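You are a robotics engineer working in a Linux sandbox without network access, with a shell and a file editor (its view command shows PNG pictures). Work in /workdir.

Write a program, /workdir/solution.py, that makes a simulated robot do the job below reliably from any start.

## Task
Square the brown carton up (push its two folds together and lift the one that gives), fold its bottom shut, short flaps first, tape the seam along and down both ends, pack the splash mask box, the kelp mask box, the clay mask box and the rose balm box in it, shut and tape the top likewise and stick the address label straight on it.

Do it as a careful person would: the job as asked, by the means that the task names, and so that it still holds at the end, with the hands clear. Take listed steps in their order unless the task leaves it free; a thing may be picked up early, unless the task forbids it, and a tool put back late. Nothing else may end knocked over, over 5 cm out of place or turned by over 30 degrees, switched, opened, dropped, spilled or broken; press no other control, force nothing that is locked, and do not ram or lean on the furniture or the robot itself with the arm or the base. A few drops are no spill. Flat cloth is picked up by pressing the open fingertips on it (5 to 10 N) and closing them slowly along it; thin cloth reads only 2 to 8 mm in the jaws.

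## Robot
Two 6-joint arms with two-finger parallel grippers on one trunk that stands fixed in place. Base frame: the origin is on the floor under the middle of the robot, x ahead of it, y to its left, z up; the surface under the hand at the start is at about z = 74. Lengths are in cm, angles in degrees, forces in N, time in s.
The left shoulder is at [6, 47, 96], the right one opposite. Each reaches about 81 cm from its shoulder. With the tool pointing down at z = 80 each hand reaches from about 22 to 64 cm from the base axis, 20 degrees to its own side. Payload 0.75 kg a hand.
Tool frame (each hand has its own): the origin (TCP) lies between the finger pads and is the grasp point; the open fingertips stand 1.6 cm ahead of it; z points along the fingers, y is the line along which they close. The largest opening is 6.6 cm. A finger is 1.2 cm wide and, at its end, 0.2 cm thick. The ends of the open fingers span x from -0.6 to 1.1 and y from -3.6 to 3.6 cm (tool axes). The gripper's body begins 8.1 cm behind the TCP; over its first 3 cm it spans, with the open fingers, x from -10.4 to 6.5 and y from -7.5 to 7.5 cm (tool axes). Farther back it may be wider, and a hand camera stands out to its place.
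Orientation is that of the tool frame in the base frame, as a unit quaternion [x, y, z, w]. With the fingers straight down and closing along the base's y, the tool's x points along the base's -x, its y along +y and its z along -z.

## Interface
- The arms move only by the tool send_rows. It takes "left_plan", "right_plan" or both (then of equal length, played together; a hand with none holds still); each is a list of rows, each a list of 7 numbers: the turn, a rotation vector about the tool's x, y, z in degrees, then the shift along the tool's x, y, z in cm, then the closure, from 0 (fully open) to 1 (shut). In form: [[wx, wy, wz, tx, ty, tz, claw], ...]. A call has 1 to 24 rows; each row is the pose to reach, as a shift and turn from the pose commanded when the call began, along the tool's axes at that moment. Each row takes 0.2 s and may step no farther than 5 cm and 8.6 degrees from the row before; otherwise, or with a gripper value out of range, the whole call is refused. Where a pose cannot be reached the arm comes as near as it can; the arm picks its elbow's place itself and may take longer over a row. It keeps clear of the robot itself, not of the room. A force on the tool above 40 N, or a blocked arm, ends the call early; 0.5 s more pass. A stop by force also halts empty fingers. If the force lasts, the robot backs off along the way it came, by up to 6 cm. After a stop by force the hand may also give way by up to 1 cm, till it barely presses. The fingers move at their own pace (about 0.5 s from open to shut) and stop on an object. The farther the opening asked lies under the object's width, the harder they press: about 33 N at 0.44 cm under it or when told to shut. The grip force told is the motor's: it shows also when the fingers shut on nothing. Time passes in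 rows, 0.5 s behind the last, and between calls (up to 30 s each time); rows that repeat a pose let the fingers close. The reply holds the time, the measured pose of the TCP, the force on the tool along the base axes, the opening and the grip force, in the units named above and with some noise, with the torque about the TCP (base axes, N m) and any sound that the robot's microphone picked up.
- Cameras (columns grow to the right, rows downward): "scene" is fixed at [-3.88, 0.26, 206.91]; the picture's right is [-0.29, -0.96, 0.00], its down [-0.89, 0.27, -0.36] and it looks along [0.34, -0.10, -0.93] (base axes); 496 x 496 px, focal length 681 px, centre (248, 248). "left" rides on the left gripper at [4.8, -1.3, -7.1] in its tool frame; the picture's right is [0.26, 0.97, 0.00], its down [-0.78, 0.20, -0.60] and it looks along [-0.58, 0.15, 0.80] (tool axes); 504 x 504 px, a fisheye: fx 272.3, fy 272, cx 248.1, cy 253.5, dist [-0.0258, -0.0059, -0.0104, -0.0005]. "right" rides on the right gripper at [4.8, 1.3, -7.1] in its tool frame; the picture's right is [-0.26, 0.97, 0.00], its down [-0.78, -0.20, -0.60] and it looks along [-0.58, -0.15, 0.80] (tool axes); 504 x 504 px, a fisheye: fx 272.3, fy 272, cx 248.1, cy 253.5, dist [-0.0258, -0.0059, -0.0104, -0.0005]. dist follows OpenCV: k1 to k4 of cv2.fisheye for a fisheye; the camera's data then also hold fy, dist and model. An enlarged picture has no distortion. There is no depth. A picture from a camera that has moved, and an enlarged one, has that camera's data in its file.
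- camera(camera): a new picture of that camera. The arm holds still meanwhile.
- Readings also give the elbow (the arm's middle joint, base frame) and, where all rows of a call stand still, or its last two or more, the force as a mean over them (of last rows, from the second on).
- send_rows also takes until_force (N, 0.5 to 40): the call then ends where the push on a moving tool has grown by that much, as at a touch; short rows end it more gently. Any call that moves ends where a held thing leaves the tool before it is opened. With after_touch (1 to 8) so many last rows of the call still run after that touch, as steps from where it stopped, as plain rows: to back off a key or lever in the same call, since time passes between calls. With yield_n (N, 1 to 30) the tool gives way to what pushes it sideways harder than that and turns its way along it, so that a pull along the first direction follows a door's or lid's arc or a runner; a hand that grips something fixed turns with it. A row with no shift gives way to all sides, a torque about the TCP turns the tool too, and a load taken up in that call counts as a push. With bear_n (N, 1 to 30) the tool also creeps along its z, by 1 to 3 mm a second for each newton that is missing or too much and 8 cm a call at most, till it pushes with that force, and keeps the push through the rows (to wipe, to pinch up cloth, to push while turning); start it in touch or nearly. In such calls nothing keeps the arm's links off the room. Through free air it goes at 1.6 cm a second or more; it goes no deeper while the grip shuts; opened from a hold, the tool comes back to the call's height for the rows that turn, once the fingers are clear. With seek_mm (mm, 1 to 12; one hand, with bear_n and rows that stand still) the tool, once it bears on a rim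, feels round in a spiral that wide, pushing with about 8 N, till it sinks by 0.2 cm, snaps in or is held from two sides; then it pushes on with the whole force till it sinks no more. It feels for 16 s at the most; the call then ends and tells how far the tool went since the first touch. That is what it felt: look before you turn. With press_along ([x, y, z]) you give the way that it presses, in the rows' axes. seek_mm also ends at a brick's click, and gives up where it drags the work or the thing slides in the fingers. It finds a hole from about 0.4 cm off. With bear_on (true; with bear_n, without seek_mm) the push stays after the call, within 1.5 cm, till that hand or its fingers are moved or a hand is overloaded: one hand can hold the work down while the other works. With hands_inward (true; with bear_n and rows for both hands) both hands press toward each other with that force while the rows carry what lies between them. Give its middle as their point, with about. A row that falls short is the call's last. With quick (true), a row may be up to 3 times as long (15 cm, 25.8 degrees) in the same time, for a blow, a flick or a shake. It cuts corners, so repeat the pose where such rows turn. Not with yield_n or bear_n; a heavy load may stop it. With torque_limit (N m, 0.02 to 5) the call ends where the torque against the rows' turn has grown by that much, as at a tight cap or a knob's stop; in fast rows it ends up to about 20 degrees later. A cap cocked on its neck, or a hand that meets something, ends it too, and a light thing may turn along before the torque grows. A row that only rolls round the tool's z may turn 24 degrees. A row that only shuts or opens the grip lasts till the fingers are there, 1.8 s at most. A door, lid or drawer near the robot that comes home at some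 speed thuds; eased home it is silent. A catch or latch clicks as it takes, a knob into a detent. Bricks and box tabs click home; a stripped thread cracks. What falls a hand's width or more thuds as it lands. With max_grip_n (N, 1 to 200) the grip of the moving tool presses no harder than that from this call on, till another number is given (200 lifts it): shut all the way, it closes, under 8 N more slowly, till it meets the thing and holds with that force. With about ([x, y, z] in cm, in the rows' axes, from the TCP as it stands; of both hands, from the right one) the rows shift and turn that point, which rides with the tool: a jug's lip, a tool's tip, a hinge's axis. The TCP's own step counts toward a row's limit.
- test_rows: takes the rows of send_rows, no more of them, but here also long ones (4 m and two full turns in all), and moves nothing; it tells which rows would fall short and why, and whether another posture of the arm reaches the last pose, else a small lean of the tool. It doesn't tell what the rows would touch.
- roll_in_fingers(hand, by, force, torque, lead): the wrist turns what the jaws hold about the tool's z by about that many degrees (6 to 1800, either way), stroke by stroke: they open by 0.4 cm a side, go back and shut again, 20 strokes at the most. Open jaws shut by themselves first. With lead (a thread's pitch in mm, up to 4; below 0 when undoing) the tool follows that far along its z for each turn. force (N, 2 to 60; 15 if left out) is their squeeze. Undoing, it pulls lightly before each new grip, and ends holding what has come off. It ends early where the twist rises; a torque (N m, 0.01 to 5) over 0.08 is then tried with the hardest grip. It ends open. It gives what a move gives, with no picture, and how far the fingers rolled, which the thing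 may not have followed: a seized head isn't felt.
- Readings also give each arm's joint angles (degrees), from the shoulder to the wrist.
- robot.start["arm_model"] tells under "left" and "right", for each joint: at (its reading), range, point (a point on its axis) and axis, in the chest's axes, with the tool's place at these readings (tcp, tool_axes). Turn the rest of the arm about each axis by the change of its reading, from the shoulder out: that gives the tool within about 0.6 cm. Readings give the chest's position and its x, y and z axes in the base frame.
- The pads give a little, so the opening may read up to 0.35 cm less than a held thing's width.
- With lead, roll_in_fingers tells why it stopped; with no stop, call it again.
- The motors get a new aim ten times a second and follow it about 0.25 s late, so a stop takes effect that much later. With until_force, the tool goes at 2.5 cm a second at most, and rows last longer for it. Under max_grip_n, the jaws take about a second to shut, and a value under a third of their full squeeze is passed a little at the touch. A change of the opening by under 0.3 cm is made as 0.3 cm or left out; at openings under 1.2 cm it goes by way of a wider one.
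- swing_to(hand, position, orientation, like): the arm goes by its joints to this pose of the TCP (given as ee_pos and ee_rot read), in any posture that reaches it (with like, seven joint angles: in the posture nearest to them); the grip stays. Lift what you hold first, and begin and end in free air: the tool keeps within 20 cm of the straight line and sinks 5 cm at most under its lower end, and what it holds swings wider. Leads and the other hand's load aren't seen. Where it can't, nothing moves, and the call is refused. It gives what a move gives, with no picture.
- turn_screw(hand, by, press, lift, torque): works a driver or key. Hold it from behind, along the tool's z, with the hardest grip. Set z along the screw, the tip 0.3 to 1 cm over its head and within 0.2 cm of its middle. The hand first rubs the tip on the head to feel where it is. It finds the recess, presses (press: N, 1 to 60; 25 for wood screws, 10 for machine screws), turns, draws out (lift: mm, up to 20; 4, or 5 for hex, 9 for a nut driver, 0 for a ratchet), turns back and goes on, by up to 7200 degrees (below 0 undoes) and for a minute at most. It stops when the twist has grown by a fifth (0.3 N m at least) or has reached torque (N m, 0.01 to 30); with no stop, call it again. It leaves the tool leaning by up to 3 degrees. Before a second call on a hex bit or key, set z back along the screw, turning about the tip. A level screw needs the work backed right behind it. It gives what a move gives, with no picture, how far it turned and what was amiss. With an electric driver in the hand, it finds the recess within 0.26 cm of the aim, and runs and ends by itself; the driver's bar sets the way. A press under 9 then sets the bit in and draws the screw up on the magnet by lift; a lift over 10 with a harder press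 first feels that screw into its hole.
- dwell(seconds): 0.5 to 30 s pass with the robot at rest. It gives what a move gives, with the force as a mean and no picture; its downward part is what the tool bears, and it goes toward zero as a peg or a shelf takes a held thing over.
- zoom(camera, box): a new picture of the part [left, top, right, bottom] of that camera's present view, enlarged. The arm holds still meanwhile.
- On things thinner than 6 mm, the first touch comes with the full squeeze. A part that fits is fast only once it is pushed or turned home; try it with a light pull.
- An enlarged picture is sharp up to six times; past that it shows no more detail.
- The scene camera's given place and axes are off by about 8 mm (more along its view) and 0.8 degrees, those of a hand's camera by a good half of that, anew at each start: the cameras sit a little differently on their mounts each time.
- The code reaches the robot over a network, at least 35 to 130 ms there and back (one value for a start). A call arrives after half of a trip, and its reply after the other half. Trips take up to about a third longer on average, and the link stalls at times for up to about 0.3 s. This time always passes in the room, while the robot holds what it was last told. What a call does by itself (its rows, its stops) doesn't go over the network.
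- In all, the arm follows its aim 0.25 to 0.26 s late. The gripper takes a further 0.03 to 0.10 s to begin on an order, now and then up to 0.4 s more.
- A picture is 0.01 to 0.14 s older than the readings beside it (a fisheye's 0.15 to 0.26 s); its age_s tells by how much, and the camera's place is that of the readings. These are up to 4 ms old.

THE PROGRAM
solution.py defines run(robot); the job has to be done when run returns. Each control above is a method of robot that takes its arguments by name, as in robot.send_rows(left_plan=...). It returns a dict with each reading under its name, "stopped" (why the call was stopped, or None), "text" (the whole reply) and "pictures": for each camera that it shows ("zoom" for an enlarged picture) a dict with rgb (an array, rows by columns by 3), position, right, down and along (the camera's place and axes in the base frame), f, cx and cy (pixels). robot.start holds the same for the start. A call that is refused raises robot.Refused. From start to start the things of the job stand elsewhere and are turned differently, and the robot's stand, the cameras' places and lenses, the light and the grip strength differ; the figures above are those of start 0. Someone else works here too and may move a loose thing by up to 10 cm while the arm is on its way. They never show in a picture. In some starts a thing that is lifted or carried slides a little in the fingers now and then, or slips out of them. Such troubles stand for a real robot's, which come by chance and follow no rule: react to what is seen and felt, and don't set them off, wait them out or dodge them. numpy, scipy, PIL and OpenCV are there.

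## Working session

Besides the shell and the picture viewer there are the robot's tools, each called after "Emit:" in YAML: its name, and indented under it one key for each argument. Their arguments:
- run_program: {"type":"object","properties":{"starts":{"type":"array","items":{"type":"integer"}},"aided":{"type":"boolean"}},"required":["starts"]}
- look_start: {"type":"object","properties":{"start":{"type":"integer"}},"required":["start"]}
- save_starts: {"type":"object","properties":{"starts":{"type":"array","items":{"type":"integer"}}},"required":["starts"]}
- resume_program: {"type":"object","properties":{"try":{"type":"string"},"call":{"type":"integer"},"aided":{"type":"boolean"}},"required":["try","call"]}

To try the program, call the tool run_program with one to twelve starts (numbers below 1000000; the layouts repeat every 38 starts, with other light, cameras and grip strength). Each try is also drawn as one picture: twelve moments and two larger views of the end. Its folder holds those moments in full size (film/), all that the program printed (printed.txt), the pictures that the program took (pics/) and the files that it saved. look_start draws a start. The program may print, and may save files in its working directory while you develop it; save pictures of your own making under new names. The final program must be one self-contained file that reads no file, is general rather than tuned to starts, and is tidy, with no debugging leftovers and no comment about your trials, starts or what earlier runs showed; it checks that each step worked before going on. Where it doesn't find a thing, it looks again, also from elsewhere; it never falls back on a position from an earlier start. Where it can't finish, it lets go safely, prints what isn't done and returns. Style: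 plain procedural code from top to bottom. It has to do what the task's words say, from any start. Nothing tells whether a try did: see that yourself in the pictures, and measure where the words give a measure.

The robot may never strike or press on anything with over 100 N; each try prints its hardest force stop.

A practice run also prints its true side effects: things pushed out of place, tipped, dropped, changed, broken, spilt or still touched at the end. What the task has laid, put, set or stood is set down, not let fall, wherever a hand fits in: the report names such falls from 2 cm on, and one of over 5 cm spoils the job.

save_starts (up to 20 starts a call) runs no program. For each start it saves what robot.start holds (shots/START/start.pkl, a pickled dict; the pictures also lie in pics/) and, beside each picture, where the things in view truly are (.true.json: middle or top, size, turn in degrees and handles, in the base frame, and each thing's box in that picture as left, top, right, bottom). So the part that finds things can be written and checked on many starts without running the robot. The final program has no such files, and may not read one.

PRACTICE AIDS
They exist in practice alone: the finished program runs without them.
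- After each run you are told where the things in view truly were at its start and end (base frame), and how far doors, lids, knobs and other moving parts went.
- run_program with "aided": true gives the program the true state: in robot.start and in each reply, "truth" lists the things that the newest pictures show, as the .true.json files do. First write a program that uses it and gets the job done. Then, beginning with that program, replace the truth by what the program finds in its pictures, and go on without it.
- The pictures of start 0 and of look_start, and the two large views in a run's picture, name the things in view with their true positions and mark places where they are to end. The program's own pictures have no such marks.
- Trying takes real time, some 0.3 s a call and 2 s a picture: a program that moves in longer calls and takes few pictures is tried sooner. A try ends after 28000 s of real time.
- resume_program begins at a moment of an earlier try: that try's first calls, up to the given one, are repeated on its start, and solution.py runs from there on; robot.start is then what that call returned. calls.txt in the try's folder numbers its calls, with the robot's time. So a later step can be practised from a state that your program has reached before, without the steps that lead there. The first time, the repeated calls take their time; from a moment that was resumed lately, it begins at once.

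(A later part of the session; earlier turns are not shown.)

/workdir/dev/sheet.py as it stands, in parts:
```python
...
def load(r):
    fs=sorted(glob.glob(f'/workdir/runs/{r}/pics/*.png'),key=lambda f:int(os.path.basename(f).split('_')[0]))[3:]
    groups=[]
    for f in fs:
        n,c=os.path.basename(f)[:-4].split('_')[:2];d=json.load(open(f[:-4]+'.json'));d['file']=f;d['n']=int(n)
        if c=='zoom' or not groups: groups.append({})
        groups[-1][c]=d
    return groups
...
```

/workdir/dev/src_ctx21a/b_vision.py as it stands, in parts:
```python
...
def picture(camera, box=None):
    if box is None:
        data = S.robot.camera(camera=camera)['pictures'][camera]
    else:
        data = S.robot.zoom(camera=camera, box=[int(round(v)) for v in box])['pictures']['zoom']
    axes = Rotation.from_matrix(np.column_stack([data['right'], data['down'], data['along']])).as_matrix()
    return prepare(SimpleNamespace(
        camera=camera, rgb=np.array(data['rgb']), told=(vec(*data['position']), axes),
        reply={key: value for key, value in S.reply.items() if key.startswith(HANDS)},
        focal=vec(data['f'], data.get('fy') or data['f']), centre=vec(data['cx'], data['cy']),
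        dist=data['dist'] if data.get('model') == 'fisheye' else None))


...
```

View /workdir/view/a.png

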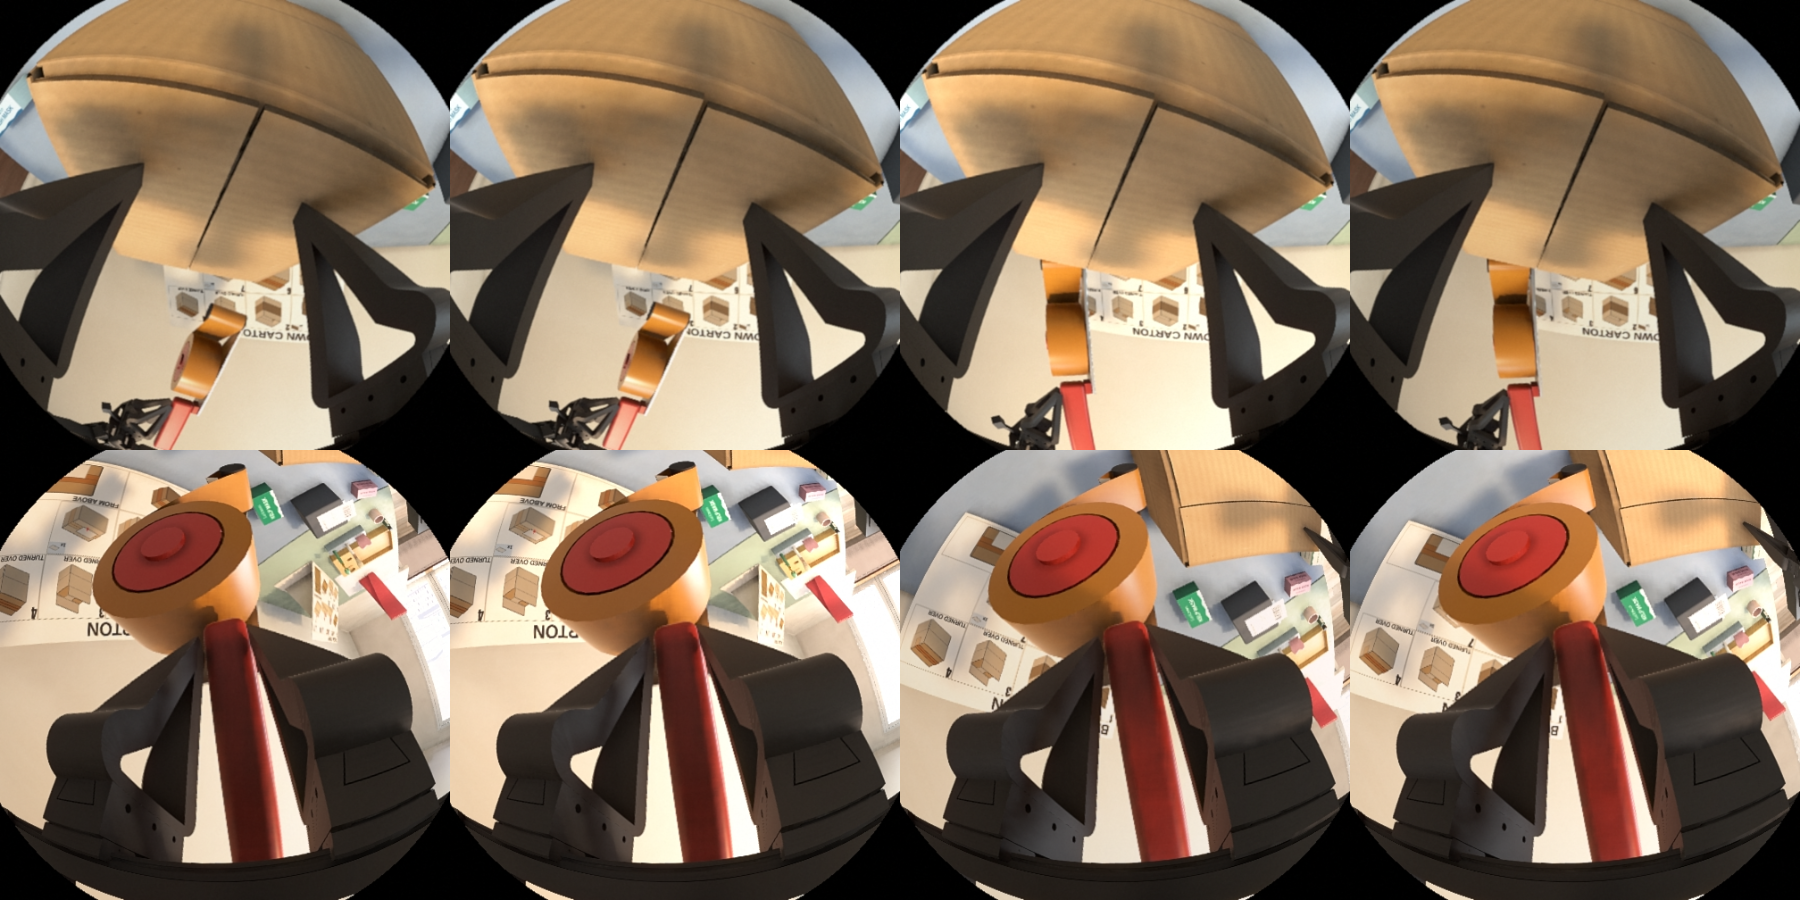

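```bash
cd /workdir && python3 - <<'E'
import sys;sys.path.insert(0,'dev')
from sheet import *
ims=[]
for r in ['143_start%d'%s for s in (242,243,244,245,246,247,249,250,251,252,253)]+['142_start230']:
    G=[g for g in load(r) if 'zoom' in g]
    g=[g for g in G if len(g)==3 and g['right']['position'][0]>45 and g['left']['position'][2]<112 and g['zoom']['n']>400][0]
    im=cv2.resize(cv2.imread(g['right']['file']),(300,300),interpolation=cv2.INTER_AREA);cv2.putText(im,r[-3:],(3,18),0,0.6,(255,255,255),2);ims.append(im)
cv2.imwrite('view/a.png',np.vstack([np.hstack(ims[i:i+6]) for i in range(0,12,6)]))
E
grep -h "gun fit" runs/13[1-4]_*/log.txt | sed 's/  */ /g; s/\[ /[/' | head -40; sed -n 1,54p src/b_vision.py
```

```text
 gun fit [0.1 7.47 -1.04 0.3 0.01 0.11] 0.63
 gun fit [0.13 6.97 -2.04 0.33 -0.11 0.01] 0.65
 gun fit [-0.62 4.82 1.84 0.29 0. 0.39] 0.62
 gun fit [-1.02 5.4 0.32 0.18 0.05 0.5 ] 0.70
 gun fit [-1.22 7.99 -0.84 0.05 -0.08 0.61] 0.67
 gun fit [-0.07 4.68 1.45 0.19 -0.08 0.49] 0.68
 gun fit [-0.17 2.79 -1.72 0.15 0.07 0.38] 0.56
 gun fit [-0.5 5.53 0.6 0.29 -0.08 0.44] 0.60
 gun fit [-0.58 6.06 -0.05 0.37 0. 0. ] 0.63
 gun fit [1.02 1.31 -1.41 0.26 0.03 -0.04] 0.63
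 gun fit [-0.46 3.09 -0.24 0.05 0.15 0.6 ] 0.66
 gun fit [-0.16 5.45 -0.6 0.06 -0.02 0.67] 0.64
 gun fit [-0.5 3.14 -0.98 0.26 -0.01 0.65] 0.60
 gun fit [-0.97 4.02 -0.6 0.24 -0.02 0.73] 0.61
 gun fit [-2.89 5.97 5.2 0.14 0.03 0.58] 0.61
 gun fit [-0.36 4.77 1.91 0.17 -0.03 0.42] 0.62
 gun fit [-2.24 2.45 0.19 0.14 0.07 0.82] 0.42
 gun fit [-3.93 2.47 -2.84 -0.04 0.01 0.55] 0.42
 gun fit [0.82 2.27 -3.32 -0.17 0.12 0.47] 0.41
 gun fit [-0.83 3.25 3.46 0.48 0.09 1.07] 0.55
 gun fit [-0.07 4.55 0.38 0.06 0.14 0.56] 0.65
 gun fit [-0.19 6.21 1.69 0.09 -0.04 0.65] 0.64
 gun fit [-0.59 4.37 -0.48 0.17 -0.13 0.48] 0.65
 gun fit [-0.7 4.06 -0.2 0.21 -0.07 0.43] 0.64
 gun fit [-0.15 6.64 -0.34 0.83 -0.2 0.05] 0.66
 gun fit [0.6 4.73 0.11 0.35 -0.08 0.01] 0.66

# ---------------------------------------------------------------- solids

def solid(points):
    """The convex hull of some points: its corners, its faces' planes and short pieces of its edges,
    each with its middle, half its length and the normals of its two faces."""
    points = np.array(points, float)
    hull, pieces = ConvexHull(points), []
    for i, others in enumerate(hull.neighbors):
        for j in others:
            faces = hull.equations[[i, j], :3]
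            if i < j and faces[0] @ faces[1] < 0.9999:
                a, b = points[np.intersect1d(hull.simplices[i], hull.simplices[j])]
                n = round(norm(b - a) / 2.4 + 0.1)
                pieces += [(a + (b - a) * (k + 0.5) / n, (b - a) / 2 / n, *faces) for k in range(n)]
    pieces, middle = np.array(pieces).reshape(-1, 4, 3), points.mean(0)
    return SimpleNamespace(corners=points, planes=np.unique(hull.equations.round(5), axis=0), pieces=pieces,
                           points=np.vstack([points, pieces[:, 0]]), middle=middle,
                           radius=np.linalg.norm(points - middle, axis=1).max())


def corners(xs, ys, zs):
    return [(x, y, z) for x in xs for y in ys for z in zs]


def block(xs, ys, zs):
    return solid(corners(xs, ys, zs))


def drum(x, y, radius, zs, sides=20):
    return solid([(x + radius * cos(a), y + radius * sin(a), z)
                  for a in np.arange(sides) * 360 / sides for z in zs])


def first_hit(parts, origin, rays):
    """How far each ray goes till it meets one of the parts, each a solid with its place and axes."""
    hit = np.full(len(rays), np.inf)
    for shape, place, axes in parts:
        height = shape.planes[:, :3] @ (axes.T @ (origin - place)) + shape.planes[:, 3]
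        slope = rays @ (axes @ shape.planes[:, :3].T) + 1e-12
        t = -height / slope
        enter, leave = np.where(slope < 0, t, -np.inf).max(1), np.where(slope > 0, t, np.inf).min(1)
        hit = np.where((enter < leave) & (enter > 0), np.minimum(hit, enter), hit)
    return hit


FINGER = {s: solid(corners((-0.8, 1.3), (-0.2 * s, 0.5 * s), (1.8,))
                   + corners((-2.9, 2.9), (-0.2 * s, 3.6 * s), (-4,))
                   + corners((-3.2, 3.2), (-0.2 * s, 4.4 * s), (-8,))) for s in (1, -1)}
PALM = [block((-3.5, 3.5), (-7.5, 7.5), (-11, -7.6)), block((-10.4, -3), (-2.6, 2.6), (-13.5, -8)),
        block((-3.5, 3.5), (-3.5, 3.5), (-23, -11)), block((3.5, 6.5), (-3, 3), (-9.5, -7))]
LINK = block((-4.5, 4.5), (-4.5, 4.5), (-3, 33))
```

View /workdir/view/a.png

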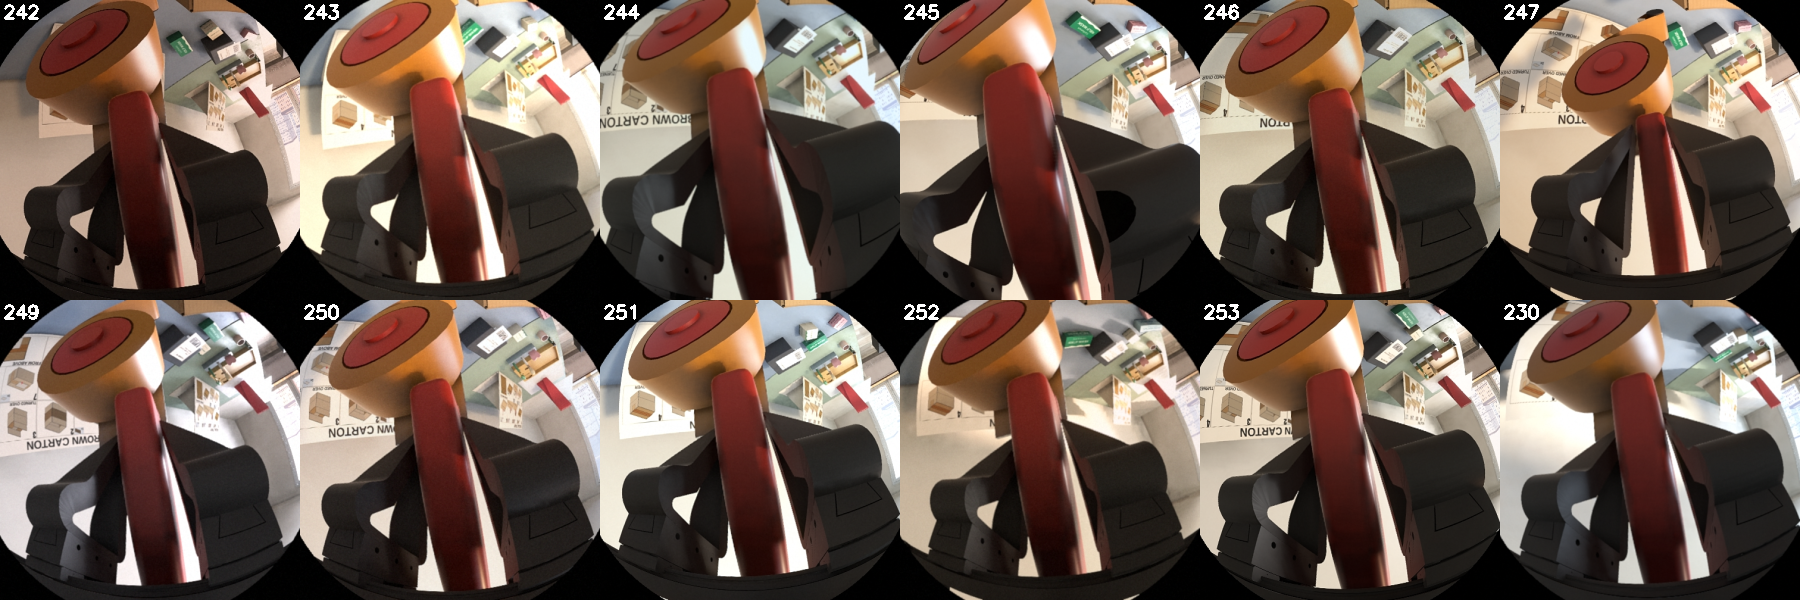

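```bash
cd /workdir; ls src; wc -l src/*.py; grep -n "def " src/i_tape.py; cat dev/mk.sh; cat dev/final.sh
```

```text
a_motion.py
b_vision.py
c_fit.py
d_things.py
e_boxes.py
f_carton.py
g_flaps.py
h_over.py
i_tape.py
j_pack.py
k_label.py
l_plan.py
   390 src/a_motion.py
   299 src/b_vision.py
   132 src/c_fit.py
   327 src/d_things.py
   199 src/e_boxes.py
   264 src/f_carton.py
    84 src/g_flaps.py
   102 src/h_over.py
   294 src/i_tape.py
   161 src/j_pack.py
   118 src/k_label.py
   222 src/l_plan.py
  2592 total
10:def gun_grip(x, around=()):
19:def at_home():
24:def held_gun(change=np.zeros(6)):
31:def hold_gun(frame):
37:def take_gun():
68:def end_grip(x, slant, side, by=0 * Z):
75:def hanging_way(x):
87:def homing_way(side):
96:def right_gun(side, way):
128:def fetch_gun():
144:def see_gun():
155:def return_gun():
169:def gun_frame(frame, spot, lean):
175:def holding_pose(frame, height=0.0):
180:def steadying_pose(frame, height=0.0):
185:def hold_flaps(frame):
194:def roll(frame, *steps):
207:def roll_on_wall(frame, end, steps, push):
217:def start_tape(frame):
231:def lay_tape(frame):
268:def tape_seam():
#!/bin/bash
# usage: mk.sh < experiment
cd /workdir; cat src/*.py dev/dev.py > dev/core.py; cat dev/core.py - > solution.py; python3 -m py_compile solution.py; python3 -m pyflakes solution.py 2>/dev/null | grep -i undefined
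cat src/*.py | grep -o "^def [a-z_0-9]*" | sort | uniq -d
#!/bin/bash
# the tidy build
cd /workdir; cat src/*.py | grep -v '#dev$' > solution.py; python3 -m py_compile solution.py; cp solution.py dev/final.py
python3 - <<'P'
import ast,builtins,re
s=open('/workdir/solution.py').read();t=ast.parse(s)
names={n.id for n in ast.walk(t) if isinstance(n,ast.Name) and isinstance(n.ctx,ast.Load)}
bound={n.id for n in ast.walk(t) if isinstance(n,ast.Name) and isinstance(n.ctx,ast.Store)}|{n.name for n in ast.walk(t) if isinstance(n,(ast.FunctionDef,ast.ClassDef,ast.ExceptHandler))}|{n.arg for n in ast.walk(t) if isinstance(n,ast.arg)}|{(a.asname or a.name) for n in ast.walk(t) if isinstance(n,(ast.Import,ast.ImportFrom)) for a in n.names}
print('undefined',names-bound-set(dir(builtins)));print('unused',bound-names-{'run','_',None})
for f in ast.walk(t):
    if isinstance(f,ast.FunctionDef):
        st={n.id for n in ast.walk(f) if isinstance(n,ast.Name) and isinstance(n.ctx,ast.Store)}|{a.arg for a in f.args.args};ld={n.id for n in ast.walk(f) if isinstance(n,ast.Name) and isinstance(n.ctx,ast.Load)}
        if st-ld-{'_'}: print('unused in',f.name,st-ld-{'_'})
A=[(n.attr,type(n.ctx)) for n in ast.walk(t) if isinstance(n,ast.Attribute) and isinstance(n.value,ast.Name) and n.value.id=='S']
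print('S unread',{a for a,c in A if c is ast.Store}-{a for a,c in A if c is ast.Load},'S unset',{a for a,c in A if c is ast.Load}-{a for a,c in A if c is ast.Store})
print(len(s.splitlines()),'lines, longest',max(map(len,s.splitlines())),re.findall(r'#dev|truth|pickle|open\(',s))
P
```

```bash
cd /workdir; cat src/i_tape.py; cat src/g_flaps.py
```

```text
# ---------------------------------------------------------------- the tape gun

HANDLE, HANDLE_END, HANDLE_SIZE, GUN_WEIGHT = vec(-8.6, -2.7, -0.7), vec(-16, -2.7, 0), 2.2, 4
LOOSE = 14  # a grip in which the gun turns by its own weight
WALL_WAY, TOP_WAY = END + ROLLER_RADIUS - 0.2, TOP + ROLLER_RADIUS - 0.2  # where the roller's axle goes


def gun_grip(x, around=()):
    """The right hand's working grip on the gun that lies flat at x, as slanted as the wrist allows, or None."""
    for slant, skew in product(range(30, -1, -3), (0, 3, -3, 6, -6)) if len(x) == 3 else ():
        pose = attach(on_table('gun', x), (HANDLE, about_z(skew) @ about_y(-slant) @ tool(-Z, X)))
        if leeway('right', [shifted(pose, 16 * Z), pose]) > 0.5 and gap_between(hand_parts(pose, 6.6), around) > 0:
            return pose
    return None


def at_home():
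    off = S.spot['gun'][:3] - S.home
    return not perched('gun') and norm(off[:2]) < 3 and abs(wrap(off[2])) < 15


def held_gun(change=np.zeros(6)):
    """The gun's pose in the right hand, turned about the handle and shifted by that change."""
    place, axes = attach(pose_of('right'), invert(S.hold['right']))
    turned = axes @ turn(change[:3])
    return place + axes @ (HANDLE + change[3:]) - turned @ HANDLE, turned


def hold_gun(frame):
    S.hold['right'], S.carrying['right'] = attach(invert(frame), pose_of('right')), 'gun'
    place, axes = invert(S.hold['right'])
    S.load['right'], S.point['right'] = placed(GUN, place, axes), place + axes @ ROLLER


def take_gun():
    """Lifts the gun by its handle; its head then droops. False if it had moved or was missed."""
    park('left')
    grip('right', 0)
    if not approach('gun', 'right', shifted(gun_grip(S.spot['gun'], others('gun')), 3 * Z)):
        return False
    pose = gun_grip(S.spot['gun'], others('gun'))
    if not pose:
        return False
    travel('right', shifted(pose, 6 * Z))
    settle('right')
    go({'right': pose}, step=1.5)
    grip('right', 1, LOOSE)
    status('right', 'gripped') #dev
    if not holds('right', HANDLE_SIZE):
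        grip('right', 0)
        shift('right', 10 * Z)
        return False
    hold_gun(on_table('gun', S.spot['gun']))
    S.home, S.borrowed = S.home if S.borrowed or at_home() else S.spot['gun'], True
    del S.parts['gun']
    droop = 44 - np.degrees(np.arccos(-S.hold['right'][1][2, 2]))
    move({'right': shifted(pose, 21 * sin(droop) * Z)}, step=1.5, pushes={'right': GUN_WEIGHT / 2 * Z})
    status('right', 'drooped %d' % droop) #dev
    grip('right', 1)
    move({'right': shifted(pose, 16 * Z)}, step=2, pushes={'right': GUN_WEIGHT * Z})
    status('right', S.reply.get('right_finger_force')) #dev
    hold_gun(held_gun(vec(0, droop, 0, 0, 0, 0)))
    return True


def end_grip(x, slant, side, by=0 * Z):
    """The right hand, either way round, on the handle's end of the gun that lies at x on either face."""
    place, axes = on_table('gun', x)
    level = axes * vec(1, *[np.sign(axes[2, 2])] * 2)
    return leaning('right', place + axes @ HANDLE_END + by, level @ about_y(-slant) @ tool(-Z, side * X), 2, 35)


def hanging_way(x):
    """Which way round to take the handle's end of the gun that lies at x, and how to lift it, or None."""
    end, face = attach(on_table('gun', x), (HANDLE_END, np.eye(3)))[0], np.sign(on_table('gun', x)[1][2, 2])
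    inward = (shoulder('right') - end) * vec(1, 1, 0)
    for dip, side, slant, reach in product((1.6, 0.6), (-face, face), (15, 0, 30, -15, -30), (52, 44)):
        top = 33 * Z + max(0, norm(inward) - reach) * unit(inward)
        way = [end_grip(x, slant, side, share * top - dip * Z) for share in (0, 0.3, 1)]
        if workable('right', way[0], others('gun'), 4.6) and leeway('right', way) > 0.5:
            return side, way
    return None


def homing_way(side):
    """The way of the gun that hangs by its handle's end: its nose is swung forward and set down, and
    the handle is lowered till it lies at home."""
    arc = [(8, 32), (8, 32), (8, 26), (2, 22), (-2, 18), (-2, 8), (0, -1.6)]
    ways = [[end_grip(S.home, slant - 25 * (k == 0), side, ahead * heading(S.home[2]) + up * Z)
             for k, (ahead, up) in enumerate(arc)] for slant in (30, 20, 10, 0)]
    return max(ways, key=lambda way: min(0.8, leeway('right', way)))


def right_gun(side, way):
    """Brings a gun that lies askew home: it hangs loosely by its handle's end, is turned round if it
    had fallen on its other face, and is laid down nose first."""
    flipped = on_table('gun', S.spot['gun'])[1][2, 2] < 0
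    log('right_gun', S.spot['gun'], side, flipped) #dev
    park('left')
    grip('right', 0.3)
    pose = approach('gun', 'right', way[0])
    if not pose:
        return
    go({'right': pose}, step=1.5)
    grip('right', 1, LOOSE)
    status('right', 'gripped') #dev
    if HANDLE_SIZE - 0.5 < width('right') < 3.9:  # leaning jaws meet the handle's corners
        S.hold['right'], S.carrying['right'], S.borrowed = (0 * Z, np.eye(3)), 'gun', True
        S.load['right'] = rigid(drum(0, 0, 7, (0, 28)))
        del S.parts['gun']
        move({'right': way[1:]}, step=2, pushes={'right': GUN_WEIGHT * Z})
        status('right', 'hangs'); S.robot.camera(camera='scene'); S.robot.camera(camera='right') #dev
        travel('right', homing_way(side)[0])
        way = homing_way(-side if flipped else side)
        swing({'right': [inverse('right', way[0])]})
        status('right', 'home'); S.robot.camera(camera='right') #dev
        grip('right', 1)
        move({'right': way[1:]}, step=1.5, hold=1, pushes={'right': 0 * Z})
        status('right', 'laid') #dev
        S.spot['gun'] = S.home
    let_go('right', 0.3)
    shift('right', 10 * Z, step=2.5)
    seek('gun')


def fetch_gun():
    """Takes the gun up; one that has fallen badly is first laid flat, drawn nearer or brought home."""
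    for _ in range(9):
        if abs(on_table('gun', S.spot['gun'])[1][2, 2]) < 0.5:
            if not topple('gun'):
                break
        elif gun_grip(S.spot['gun'], others('gun')):
            if take_gun():
                return
        elif hanging_way(S.spot['gun']):
            right_gun(*hanging_way(S.spot['gun']))
        elif not drag('gun', hanging_way, GUN_WEIGHT):
            break
    raise Failed('the tape gun cannot be taken up')


def see_gun():
    """Measures how the gun sits in the hand."""
    views = glance(held_gun()[0], 22, *HANDS)
    x, support = max((fit(lambda x: placed(GUN, *held_gun(x)), (0, droop, 0, 0, 0, 0), (3, 4, 3, 0.4, 0.1, 0.3),
                          views, others()) for droop in range(-15, 16, 5)), key=lambda result: result[1])
    log('  gun fit', x, '%.2f' % support) #dev
    if support < 0.3:
        raise Failed('the tape gun does not sit in the hand as it should')
    hold_gun(held_gun(x))


def return_gun():
    """Lays the gun back where it was, head first."""
    park('left')
    pose = gun_grip(S.home)
    travel('right', shifted(pose, 14 * Z))
    go({'right': shifted(pose, 8 * Z)})
    move({'right': pose}, step=1.2, hold=1, pushes={'right': 0 * Z})
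    let_go('right')
    note('gun', S.home)
    shift('right', 10 * Z, step=2.5)
    confirm('gun', glance(on_table('gun', S.home)[0], 22, 'right'))
    S.borrowed = not at_home()


def gun_frame(frame, spot, lean):
    """The gun's pose with its roller at a spot of the carton; it leans forward by `lean`."""
    axes = frame[1] @ about_y(-lean) @ np.column_stack([-Z, X, -Y])
    return frame[0] + frame[1] @ spot - axes @ ROLLER, axes


def holding_pose(frame, height=0.0):
    """The left hand's open fingertips on both long flaps."""
    return by_tip(frame[0] + frame[1] @ vec(-6.5, 0, TOP + 0.5 + height), frame[1] @ tool(0.6 * X - Z, -X))


def steadying_pose(frame, height=0.0):
    """The left hand's shut fingertips on the far long flap, beside the tape."""
    return by_tip(frame[0] + frame[1] @ vec(-3, 5.6, TOP + 0.5 + height), frame[1] @ tool(vec(0.4, -1.05, -1), Y))


def hold_flaps(frame):
    go({'left': holding_pose(frame, 5.5)})
    work({'left': [holding_pose(frame, height) for height in (4.5, 3.5, 2.5, 1.5, 0.7, 0)]}, 16)
    move({'left': holding_pose(frame)}, hold=2, pushes={'left': -16 * Z})
    status('left', 'holding'); tell() #dev
    if lag('left')[2] < -0.9:
        raise Failed('the long flaps do not shut')


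def roll(frame, *steps):
    """Takes the roller through points of the seam's plane, each with the gun's lean, a push along the
    carton and one down. Returns how often the tape was heard to run off the roll."""
    before = S.heard.count('rip')
    for x, z, lean, along, down in steps:
        S.side = np.clip(S.side + 2 * lag('right') @ frame[1][:, 1], -3, 3)
        if not move({'right': attach(gun_frame(frame, vec(x, 0, z), lean), S.hold['right'])}, step=0.8, angle=4,
                    pushes={'right': frame[1] @ vec(along, S.side, GUN_WEIGHT - down)}) or norm(lag('right')) > 3.5:
            raise Failed('the tape gun caught on something')
    h = S.heard; where('%.1f %.1f %d r%d' % (x, z, lean, h.count('rip') - before)); S.heard = h #dev
    return S.heard.count('rip') - before


def roll_on_wall(frame, end, steps, push):
    """Presses the roller on the far (1) or near (-1) wall and rolls it through these heights, each with a lean.
    Returns where along the carton it went, as the gun gives in the grip."""
    x = end * WALL_WAY
    roll(frame, (x + 0.7 * end, *steps[0], 0, 0), *[(x, *steps[0], -end * push, 0)] * 2)
    x -= end * np.clip(end * lag('right') @ frame[1][:, 0], 0, 1.2)
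    roll(frame, *((x, *step, -end * push, 0) for step in steps))
    return x


def start_tape(frame):
    """Rolls the tape's end onto the far wall, harder if too little tape runs off. Returns the roller's place and push."""
    roll(frame, (WALL_WAY + 4, 0.7, -5, 0, 0))
    settle('right')
    for push in (5.5, 6.5, 7.5):
        x = roll_on_wall(frame, 1, [(z, -5) for z in (0.7, 2.4, 4.3)], push)
        S.heard = S.heard.split('snap')[-1]
        if S.heard.count('rip') >= 2:
            return x, -push
        roll(frame, (WALL_WAY + 1, 4.3, -5, 0, 0))
        see_gun()
    raise Failed('the tape does not stick to the end of the carton')


def lay_tape(frame):
    """One strip up the far end, along the seam and down the near end, where it is cut."""
    S.side, S.heard, way = 0, '', frame
    x, push = start_tape(frame)
    roll(way, (x, 5.5, -5, push, 0), (x, 6.8, -5, -3, 0), (12.4, 8.8, -5, 0, 0), (10, 8.8, -5, 0, 0))
    for _ in range(2):  # the top's height is felt with the roller
        roll(way, (9, TOP_WAY, -5, -1, 7))
        way = shifted(way, -np.clip(lag('right')[2], -0.6, 0.6) * Z)
    first = roll(way, *((x, TOP_WAY, -5, -2, 7) for x in (7.5, 5, 2, -2)))
    ease('left')
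    shift('left', 5 * Z - 3 * frame[1][:, 0])
    grip('left', 1)
    move({'left': [steadying_pose(frame, 8), steadying_pose(frame, 1.5)]})
    move({'left': steadying_pose(frame)}, step=0.5, hold=2, pushes={'left': -14 * Z})
    second = roll(way, (-4.5, TOP_WAY, 0, -1, 7), (-7, TOP_WAY, 10, -1, 6), (-9, TOP_WAY, 25, -1, 5),
                  (-10.5, TOP_WAY, 40, -1, 4.5), (-11.3, TOP_WAY, 44, -2, 2))
    roll(way, (-13, 7, 54, -1, 0))
    # down the near wall the gun lies as flat as the robot's platform lets it, so that the push doesn't prise the jaws open
    steps = [(z, np.interp(frame[0][2] + z - S.table, (7.1, 11.8), (68, 80))) for z in (4.1, 2.8, 1.4)]
    for x in (-13.9, -14.6, -15.3, -16):
        roll(way, (x, *steps[0], -1, 1))
        if lag('right')[2] > -0.6:
            break
    x = roll_on_wall(way, -1, steps[:2], 4)
    whole = min(first, second) >= 2 and 'snap' not in S.heard
    roll(way, (x, *steps[2], 4, 0), *((x, 1.4, lean, 2.5, 0) for lean in (64, 50, 36, 24)),
         (-WALL_WAY - 3, 1.4, 24, 0, 0), (-WALL_WAY - 7, 3, 24, 0, 0), (-WALL_WAY - 7, 12, 24, 0, 0))
    ease('left')
    shift('left', 8 * Z)
    log('heard', first, second, S.heard) #dev
    if not whole:
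        raise Failed('the tape broke on its way')


STRIP = block((-10, 10), (-2.4, 2.4), (TOP - 0.02, TOP))


def tape_seam():
    """Holds the long flaps shut, tapes them, puts the gun back and looks at the strip."""
    if S.stance not in S.taped:
        slide_carton(S.taping)
        fetch_gun()
        frame = carton_frame()
        travel('right', attach(gun_frame(frame, vec(END + 8, 0, TOP + 4), -10), S.hold['right']))
        grip('left', 0)
        travel('left', holding_pose(frame, 8))
        hold_flaps(frame)
        note_carton(S.spot['carton'], S.stance, S.corner, SHUT)
        see_gun()
        lay_tape(frame)
        S.taped.add(S.stance)
        return_gun()
    for _ in range(2):
        if S.borrowed:
            fetch_gun()
            return_gun()
    note_carton(S.spot['carton'], S.stance, S.corner, SHUT)
    views = see_carton()
    x, support = max((fit(lambda x: [(STRIP, *attach(carton_frame(), (x[0] * Y, about_z(x[1]))))], (side, 0), (0.5, 2), views)
                      for side in (0, 1, -1)), key=lambda result: result[1])
    log('strip', x, '%.2f' % support) #dev
    if support < 0.3 or abs(x[0]) > 1.6:
        S.taped.remove(S.stance)
        raise Failed('the tape does not lie along the seam')


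# ---------------------------------------------------------------- folding flaps

SPIN = vec(0, 0, -9)  # how spreading its long flaps turns the carton
SPREAD = {'on its flaps': (-40, 3), 'upright': (-72, 30)}  # how far and for how many seconds


def flap_pose(frame, hand, k, angle, radius, off, tilt, flare=0, back=0):
    """The fingertips `off` outside flap k, which stands at that angle, and `back` toward the hand's
    end of the carton; the hand leans by `tilt` toward that end and by `flare` toward its side."""
    s, inward = SIDE[hand], heading(90 + 90 * k)
    crease = HINGE[k % 2] * Z - inward * ((BREADTH, LENGTH)[k % 2] + CARD) / 2
    tip = crease + radius * (cos(angle) * Z + sin(angle) * inward) + off * (sin(angle) * Z - cos(angle) * inward)
    axes = turn(-s * flare * X) @ tool(s * sin(tilt) * X - cos(tilt) * Z, X if k == 3 else -X)
    return leaning(hand, frame[0] + frame[1] @ (tip - s * back * X), frame[1] @ axes)


def spreading_way(frame, hand):
    """The open jaws go astride a long flap, and the inner finger's pad bends it outward."""
    last = SPREAD[S.stance][0]
    arc = [(a, 6, -CARD / 2) for a in np.linspace(0, last, 2 - int(last / 6))]
    poses = [flap_pose(frame, hand, 1 + SIDE[hand], a, radius, off, 33, max(0, -a - 40) / 2, max(-0.3 + a / 12, -2.2))
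             for a, radius, off in [(0, 11, -2.4), (0, 6, -2.4)] + arc]
    return [shifted(pose, SIDE[hand] * 3.3 * pose[1][:, 1]) for pose in poses]


def short_way(frame, hand):
    arc = [(a, np.interp(a, (40, 110), (5.7, 4.7)), 0.9) for a in np.linspace(0, 148, 17)]
    return [flap_pose(frame, hand, 2 + SIDE[hand], *spot, 10) for spot in [(0, 11, 3), (0, 5.7, 2.5)] + arc]


def long_way(frame, hand):
    first, lean = min(S.upper[1 + SIDE[hand]], 30), (36, 14) if hand == 'left' else (15, 27)
    arc = [(a, np.interp(a, (50, 90), (5.7, 5)), 0.45) for a in np.linspace(first, 98, 17)]
    return [flap_pose(frame, hand, 1 + SIDE[hand], *spot, *lean) for spot in [(first, 11, 3), (first, 5.7, 2)] + arc]


def aside(hand, pose):
    return shifted(pose, 7 * unit((shoulder(hand) - pose[0]) * vec(1, 1, 0)) + Z)


def bend(ways, claw, most, seconds):
    """Bends two opposite flaps at once, holds them so that the creases set, and lets them go."""
    for hand in HANDS:
        grip(hand, claw)
        travel(hand, aside(hand, ways[hand][0]))
    go({hand: way[:2] for hand, way in ways.items()}, step=2.5)
    done = work({hand: way[2:] + way[-1:] for hand, way in ways.items()}, most, snags=3)
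    status('left', 'bent'); status('right'); tell() #dev
    if done:
        dwell(seconds)
    ease(*HANDS)
    move({hand: (way[-3:1:-2] if done else []) + [way[0], aside(hand, way[0])] for hand, way in ways.items()}, step=2.5)


def crease(flaps, way, spot, most, seconds, rest, enough):
    """Bends a pair of flaps till they rest at about that angle, `enough` at the least. Where the
    arms don't reach them, the carton is first slid to the spot."""
    for tries in range(4):
        if all((S.upper[k] - enough) * rest > 0 for k in flaps):
            return
        if tries < 3:
            log('crease', way.__name__, ['%.1f' % leeway(hand, way(carton_frame(), hand)) for hand in HANDS]) #dev
            if min(leeway(hand, way(carton_frame(), hand)) for hand in HANDS) < 0.3:
                slide_carton(spot)
            bend({hand: way(carton_frame(), hand) for hand in HANDS}, 1 if rest > 0 else 0, most, seconds)
            note_carton(S.spot['carton'], S.stance, S.corner, [rest if k in flaps else S.upper[k] for k in range(4)])
            see_carton(flaps=range(4))
    raise Failed('the flaps do not stay bent')


def spread_flaps(spot):
    """Bends the long flaps outward, so that a hand fits between them."""
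    last, seconds = SPREAD[S.stance]
    crease((0, 2), spreading_way, spot - SPIN, 14, seconds, 0.55 * last, 0.6 * last + 13)


def fold_flaps(spot):
    """Folds the short flaps in, then the long ones over them."""
    if min(S.upper[1], S.upper[3]) < 76 and not S.packed:
        spread_flaps(spot)
    crease((1, 3), short_way, spot, 12, 30, 88, 76)
    crease((0, 2), long_way, spot, 14, 30, 53, 40)
```

```bash
cd /workdir; cat src/c_fit.py; grep -n "def gun_model" -A40 src/*.py | head -90; cat dev/dev.py
```

```text
# ---------------------------------------------------------------- fitting shapes to pictures

def outline(parts):
    pieces = [shape.pieces @ axes.T for shape, _, axes in parts]
    for own, (_, place, _) in zip(pieces, parts):
        own[:, 0] += place
    return np.concatenate(pieces)


def facing(view, pieces, parts):
    """Which pieces of edges the parts themselves leave open to the camera."""
    middle, _, a, b = pieces.swapaxes(0, 1)
    back = view.origin - middle
    one, other = (a * back).sum(1) > 0, (b * back).sum(1) > 0
    return np.where((a * b).sum(1) < 0.8, one | other, one ^ other) \
        & (first_hit(parts, view.origin, -unit(back)) > np.linalg.norm(back, axis=1) - 0.3)


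def edges_near(view, pieces, shifts):
    """The picture's edges beside each piece: how far off (pixels) and how clear they are, how far
    each of the shifts moves the piece across itself, and how exact a match can be."""
    line = project(view, pieces[:, :1] + pieces[:, 1:2] * np.linspace(-0.8, 0.8, 7)[:, None])
    across = unit(line[:, -1] - line[:, 0] + 1e-9)[:, ::-1] * vec(1, -1)
    effect = ((project(view, pieces[:, 0] + 0.01 * shifts) - line[:, 3]) * across).sum(-1).T / 0.01
    exact = np.hypot(0.7, 0.08 * view.focal[0] / np.linalg.norm(pieces[:, 0] - view.origin, axis=1))
    span = 2.5 * np.linalg.norm(effect, axis=1) + 3 * exact
    offsets = np.arange(-2 - int(min(span.max(), 70)), 3 + int(min(span.max(), 70)))
    pixels = line[:, None] + across[:, None, None] * offsets[:, None, None]
    tone = sample(view.tone, pixels.reshape(len(line), -1, 2)).reshape(len(line), -1, 7, 3)
    steps = np.sort(tone[:, 2:] - tone[:, :-2], axis=2)[:, :, 2:5].mean(2)
    slope = np.linalg.norm(steps, axis=-1)
    before, at, after = slope[:, :-2], slope[:, 1:-1], slope[:, 2:]
    peak = (at > before) & (at >= after) & (at > 0.025) & (np.abs(offsets[2:-2]) < span[:, None])
    where = offsets[2:-2] + (after - before) / np.maximum(4 * at - 2 * before - 2 * after, 1e-6) * peak
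    clear = peak * at / (at + 0.06)
    best = np.argsort(-clear, axis=1)[:, :5]
    return np.take_along_axis(where, best, 1), np.take_along_axis(clear, best, 1), effect, exact


def sightings(model, x, spread, views, around):
    parts = model(x)
    pieces = outline(parts)
    shifts = np.array([outline(model(x + 0.01 * d))[:, 0] - pieces[:, 0] for d in np.diag(spread)]) / 0.01
    found = []
    for view in views:
        ends = project(view, pieces[:, :1] + pieces[:, 1:2] * vec(-1, 0, 1)[:, None])
        keep = np.flatnonzero(in_sight(view, pieces[:, 0], ends[:, 1])
                              & (np.linalg.norm(ends[:, 2] - ends[:, 0], axis=1) > 5))
        keep = keep[facing(view, pieces[keep], parts + list(around))]
        if len(keep):
            found.append(edges_near(view, pieces[keep], shifts[:, keep]))
    return [np.concatenate(column) for column in zip(*found)]


def fit(model, x, spread, views, around=(), scales=(1, 0.35, 0.1)):
    """Moves a model's parameters, by about their spread at most, till its edges lie on those of the
    pictures. Returns them and how well the pictures bear them out, from 0 to 1."""
    x, spread, chance = np.array(x, float), np.array(spread, float), np.random.default_rng(0)
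    gone, support = np.zeros(len(x)), 0.0
    for scale in scales:
        seen = sightings(model, x, spread * scale, views, around)
        if not seen:
            return x, 0.0
        where, clear, effect, exact = seen
        blur = np.hypot(exact, 0.25 * np.linalg.norm(effect, axis=1))

        def matches(step, tolerance):
            return clear * np.exp(-0.5 * (((step @ effect.T)[..., None] - where) / tolerance[:, None]) ** 2)

        trials = np.vstack([np.zeros(len(x)), chance.normal(size=(300, len(x)))])
        step = trials[np.argmax(matches(trials, blur).max(2).sum(1) - 0.5 * ((gone + trials * scale) ** 2).sum(1))]
        for share in (1, 1, 0.6, 0.3, 0.1, 0):
            tolerance = exact + share * (blur - exact)
            match = matches(step, tolerance)
            aim = where[np.arange(len(where)), match.argmax(1)]
            weighed = effect.T * match.max(1) / tolerance ** 2
            step = np.linalg.solve(weighed @ effect + scale ** 2 * np.eye(len(x)), weighed @ aim - scale * gone)
        x, gone = x + step * scale * spread, gone + step * scale
        support = matches(step, 1.3 * exact).max(1).sum() / (len(where) + 4)
    return x, float(support)


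def edge_maps(view, grain):
    """How clear a straight edge lies near each pixel, for twelve directions; grain is in pixels."""
    shrink = max(1.0, grain / 3)
    tone = cv2.resize(view.tone, None, fx=1 / shrink, fy=1 / shrink, interpolation=cv2.INTER_AREA)
    dx, dy = cv2.Sobel(tone, -1, 1, 0) / 4, cv2.Sobel(tone, -1, 0, 1) / 4
    maps = []
    for angle in np.arange(12) * 15:
        stroke = np.zeros((9, 9), np.float32)
        for t in np.linspace(-4, 4, 17):
            stroke[round(4 + t * sin(angle)), round(4 + t * cos(angle))] += 1 / 17
        across, along = (np.linalg.norm(cv2.filter2D(dx * a + dy * b, -1, stroke), axis=-1)
                         for a, b in ((sin(angle), -cos(angle)), (cos(angle), sin(angle))))
        slope = np.maximum(across - along, 0).astype(np.float32)
        clear = cv2.GaussianBlur(slope / (slope + 0.06), (0, 0), 1.0)
        maps.append(clear - 0.4 * cv2.GaussianBlur(clear, (0, 0), 5))
    return np.array(maps), shrink


def search(model, middle, radius, turns, views, count=6):
    """The likeliest places within the radius and turns of a model. Its parameters are x and y and then
    those of a turn, which begin with the yaw."""
    turns = np.reshape(turns, (len(turns), -1))
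    ticks = np.arange(-radius, radius + 0.1, 0.6)
    grid = np.array([[(x, y, 0)] for x in ticks for y in ticks if np.hypot(x, y) <= radius])
    total, number = np.zeros((2, len(turns), len(grid)))
    for view in views:
        maps, shrink = edge_maps(view, 0.7 * view.focal[0] / norm(vec(*middle[:2], TABLE) - view.origin))
        for k, own in enumerate(turns):
            parts = model(vec(*middle[:2], *own))
            pieces = outline(parts)
            pieces = pieces[facing(view, pieces, parts)]
            pieces = pieces[::1 + len(pieces) // 50]
            points = grid + pieces[:, 0]
            pixels = project(view, points)
            way = project(view, points + pieces[:, 1]) - pixels
            direction = np.round(np.degrees(np.arctan2(way[..., 1], way[..., 0])) / 15).astype(int) % 12
            seen = in_sight(view, points, pixels)
            cell = np.clip(pixels / shrink, 0, vec(*maps.shape[:0:-1]) - 1).astype(int)
            total[k] += (maps[direction, cell[..., 1], cell[..., 0]] * seen).sum(1)
            number[k] += seen.sum(1)
    score, found = total / (number + 0.3 * number.max() + 1), []
    period = 360 if np.ptp(turns[:, 0]) > 180 else 180
    for _ in range(count):
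        k, i = np.unravel_index(score.argmax(), score.shape)
        found.append(vec(*(middle[:2] + grid[i, 0, :2]), *turns[k]))
        alike = (np.abs(wrap(turns[:, 0] - turns[k, 0], period)) < 25) & (turns[:, 1:] == turns[k, 1:]).all(1)
        score[np.ix_(alike, np.linalg.norm(grid[:, 0] - grid[i], axis=1) < 2)] = -1
    return found


# ======== dev only
import pickle,time,os
np.set_printoptions(precision=2,suppress=True,linewidth=170)
def save(name='state'):
    dwell(.5);pickle.dump({k:v for k,v in S.__dict__.items() if k not in ('robot','reply')},open(name+'.pkl','wb'));print('SAVED',name,S.reply['t'])
def load(robot,path):
    S.__dict__.update(pickle.load(open('/workdir/runs/'+path+'.pkl','rb')));S.robot=robot;S.reply=robot.start
    S.borrowed=getattr(S,"borrowed",False);S.barred=getattr(S,'barred',set());S.taped=getattr(S,'taped',set());S.nudge=getattr(S,'nudge',0);S.peeled=getattr(S,'peeled',False)
    S.point=getattr(S,'point',{h:TIP for h in HANDS})
    if 'left_ee_pos' not in S.reply: dwell(.5)
def slim(v):
    return SimpleNamespace(**{k:x for k,x in v.__dict__.items() if k not in ('tone','depth')})
def truth(cams=('scene',)):
    t={}
    for c in cams: t.update({k['name']:k for k in S.robot.camera(camera=c).get('truth') or []})
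    return t
def log(*a):
    with open('log.txt','a') as f: print(*a,file=f)
def tell(tag='',cams=('scene',)):
    t=truth(cams);o=[]
    for n,v in t.items():
        w=n.split()
        if n=='brown carton': o.insert(0,f"C{v['centre']}y{v['yaw']:.0f}t{v['tilt']}")
        elif n.startswith('brown carton') and 'now' in v and abs(v['now'])>1.5: o.append(''.join(k[0] for k in [w[2].replace('back','k')]+w[3:])+f"={v['now']:.0f}")
    log(tag,S.reply['t'],' '.join(o[:1]+sorted(o[1:])))
def status(h,tag=''):
    log(f"{tag} t{S.reply['t']} {h[0]} tip{tip_of(h)} lag{lag(h)} r{rotvec(pose_of(h)[1]@S.aim[h][1].T).round(1)} push{S.push[h].round(1)} F{vec(*S.reply[h+'_contact_force'])} w{width(h)} q{joints(h).round(0)}",(S.reply['stopped'] or '')[:30])
_take=take
def take(r):
    _take(r)
    odd={k:v for k,v in r.items() if k not in ('text','pictures','truth','t') and v is not None and not any(w in k for w in ('ee_','force','torque','width','joint','elbow','chest','still press','stops so far','stopped in'))}
    if odd and odd!={'heard':'rip'}: log('  !',r['t'],str(odd)[:170])
_fit=fit
def fit(*a,**k):
    r=_fit(*a,**k);S.last_fit=r;return r
_confirm=confirm
def confirm(name,views):
    x=S.spot[name];ok=_confirm(name,views);log('confirm',S.reply['t'],name[:6],ok,S.spot[name],'d',S.spot[name][:3]-x[:3],'%.2f'%S.last_fit[1]);return ok
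_see=see_carton
def see_carton(*a,**k):
    v=_see(*a,**k);log('see',S.reply['t'],S.spot['carton'],'corner %.1f'%S.corner,np.round(S.upper),'%.2f'%S.last_fit[1]);tell('   true');return v
def true_gun(t):
    from scipy.optimize import least_squares
    d=vec(*t['handles'][0])-vec(*t['centre'])
    def res(w):
        M=turn(w);A=M[:,0];y=heading(t['yaw'])
        return np.r_[(M@vec(-9.34,-1.7,0)-d)/.05,(np.degrees(np.arccos(np.clip(M[2,2],-1,1)))-t['tilt'])/.3,(A[0]*y[1]-A[1]*y[0])/(.005*np.hypot(*A[:2])+.002)]
    M=turn(least_squares(res,rotvec(held_gun()[1])).x)
    return vec(*t['centre'])+M@vec(3.15,.77,0),M
def where(tag='',cams=('scene','right','left')):
    t={}
    for c in cams:
        t.update(truth((c,)))
        if 'red tape gun' in t and 'brown carton inside top' in t: break
    if 'brown carton inside top' in t: k=t['brown carton inside top'];S.true_frame=vec(*k['centre'][:2],74+STANCES[S.stance]),about_z(carton_frame()[1][0,0]*0+S.spot['carton'][2]+wrap(k['yaw']-S.spot['carton'][2],180))
    if 'red tape gun' not in t: return log(tag,'no truth')
    c,M=true_gun(t['red tape gun']);F=getattr(S,'true_frame',carton_frame());r=F[1].T@(c+M@ROLLER-F[0]);G=F[1].T@M;f=carton_frame()
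    log(tag,r.round(1),'L%.0f'%np.degrees(np.arctan2(G[0,0],-G[2,0])),'ax',np.degrees(G[::2,2]).round(),'mine',(f[1].T@(attach(held_gun(),(ROLLER,np.eye(3)))[0]-f[0])).round(1),'F',(f[1].T@vec(*S.reply['right_contact_force'])).round(),'w',width('right'),S.heard[-8:]);S.heard=''
```

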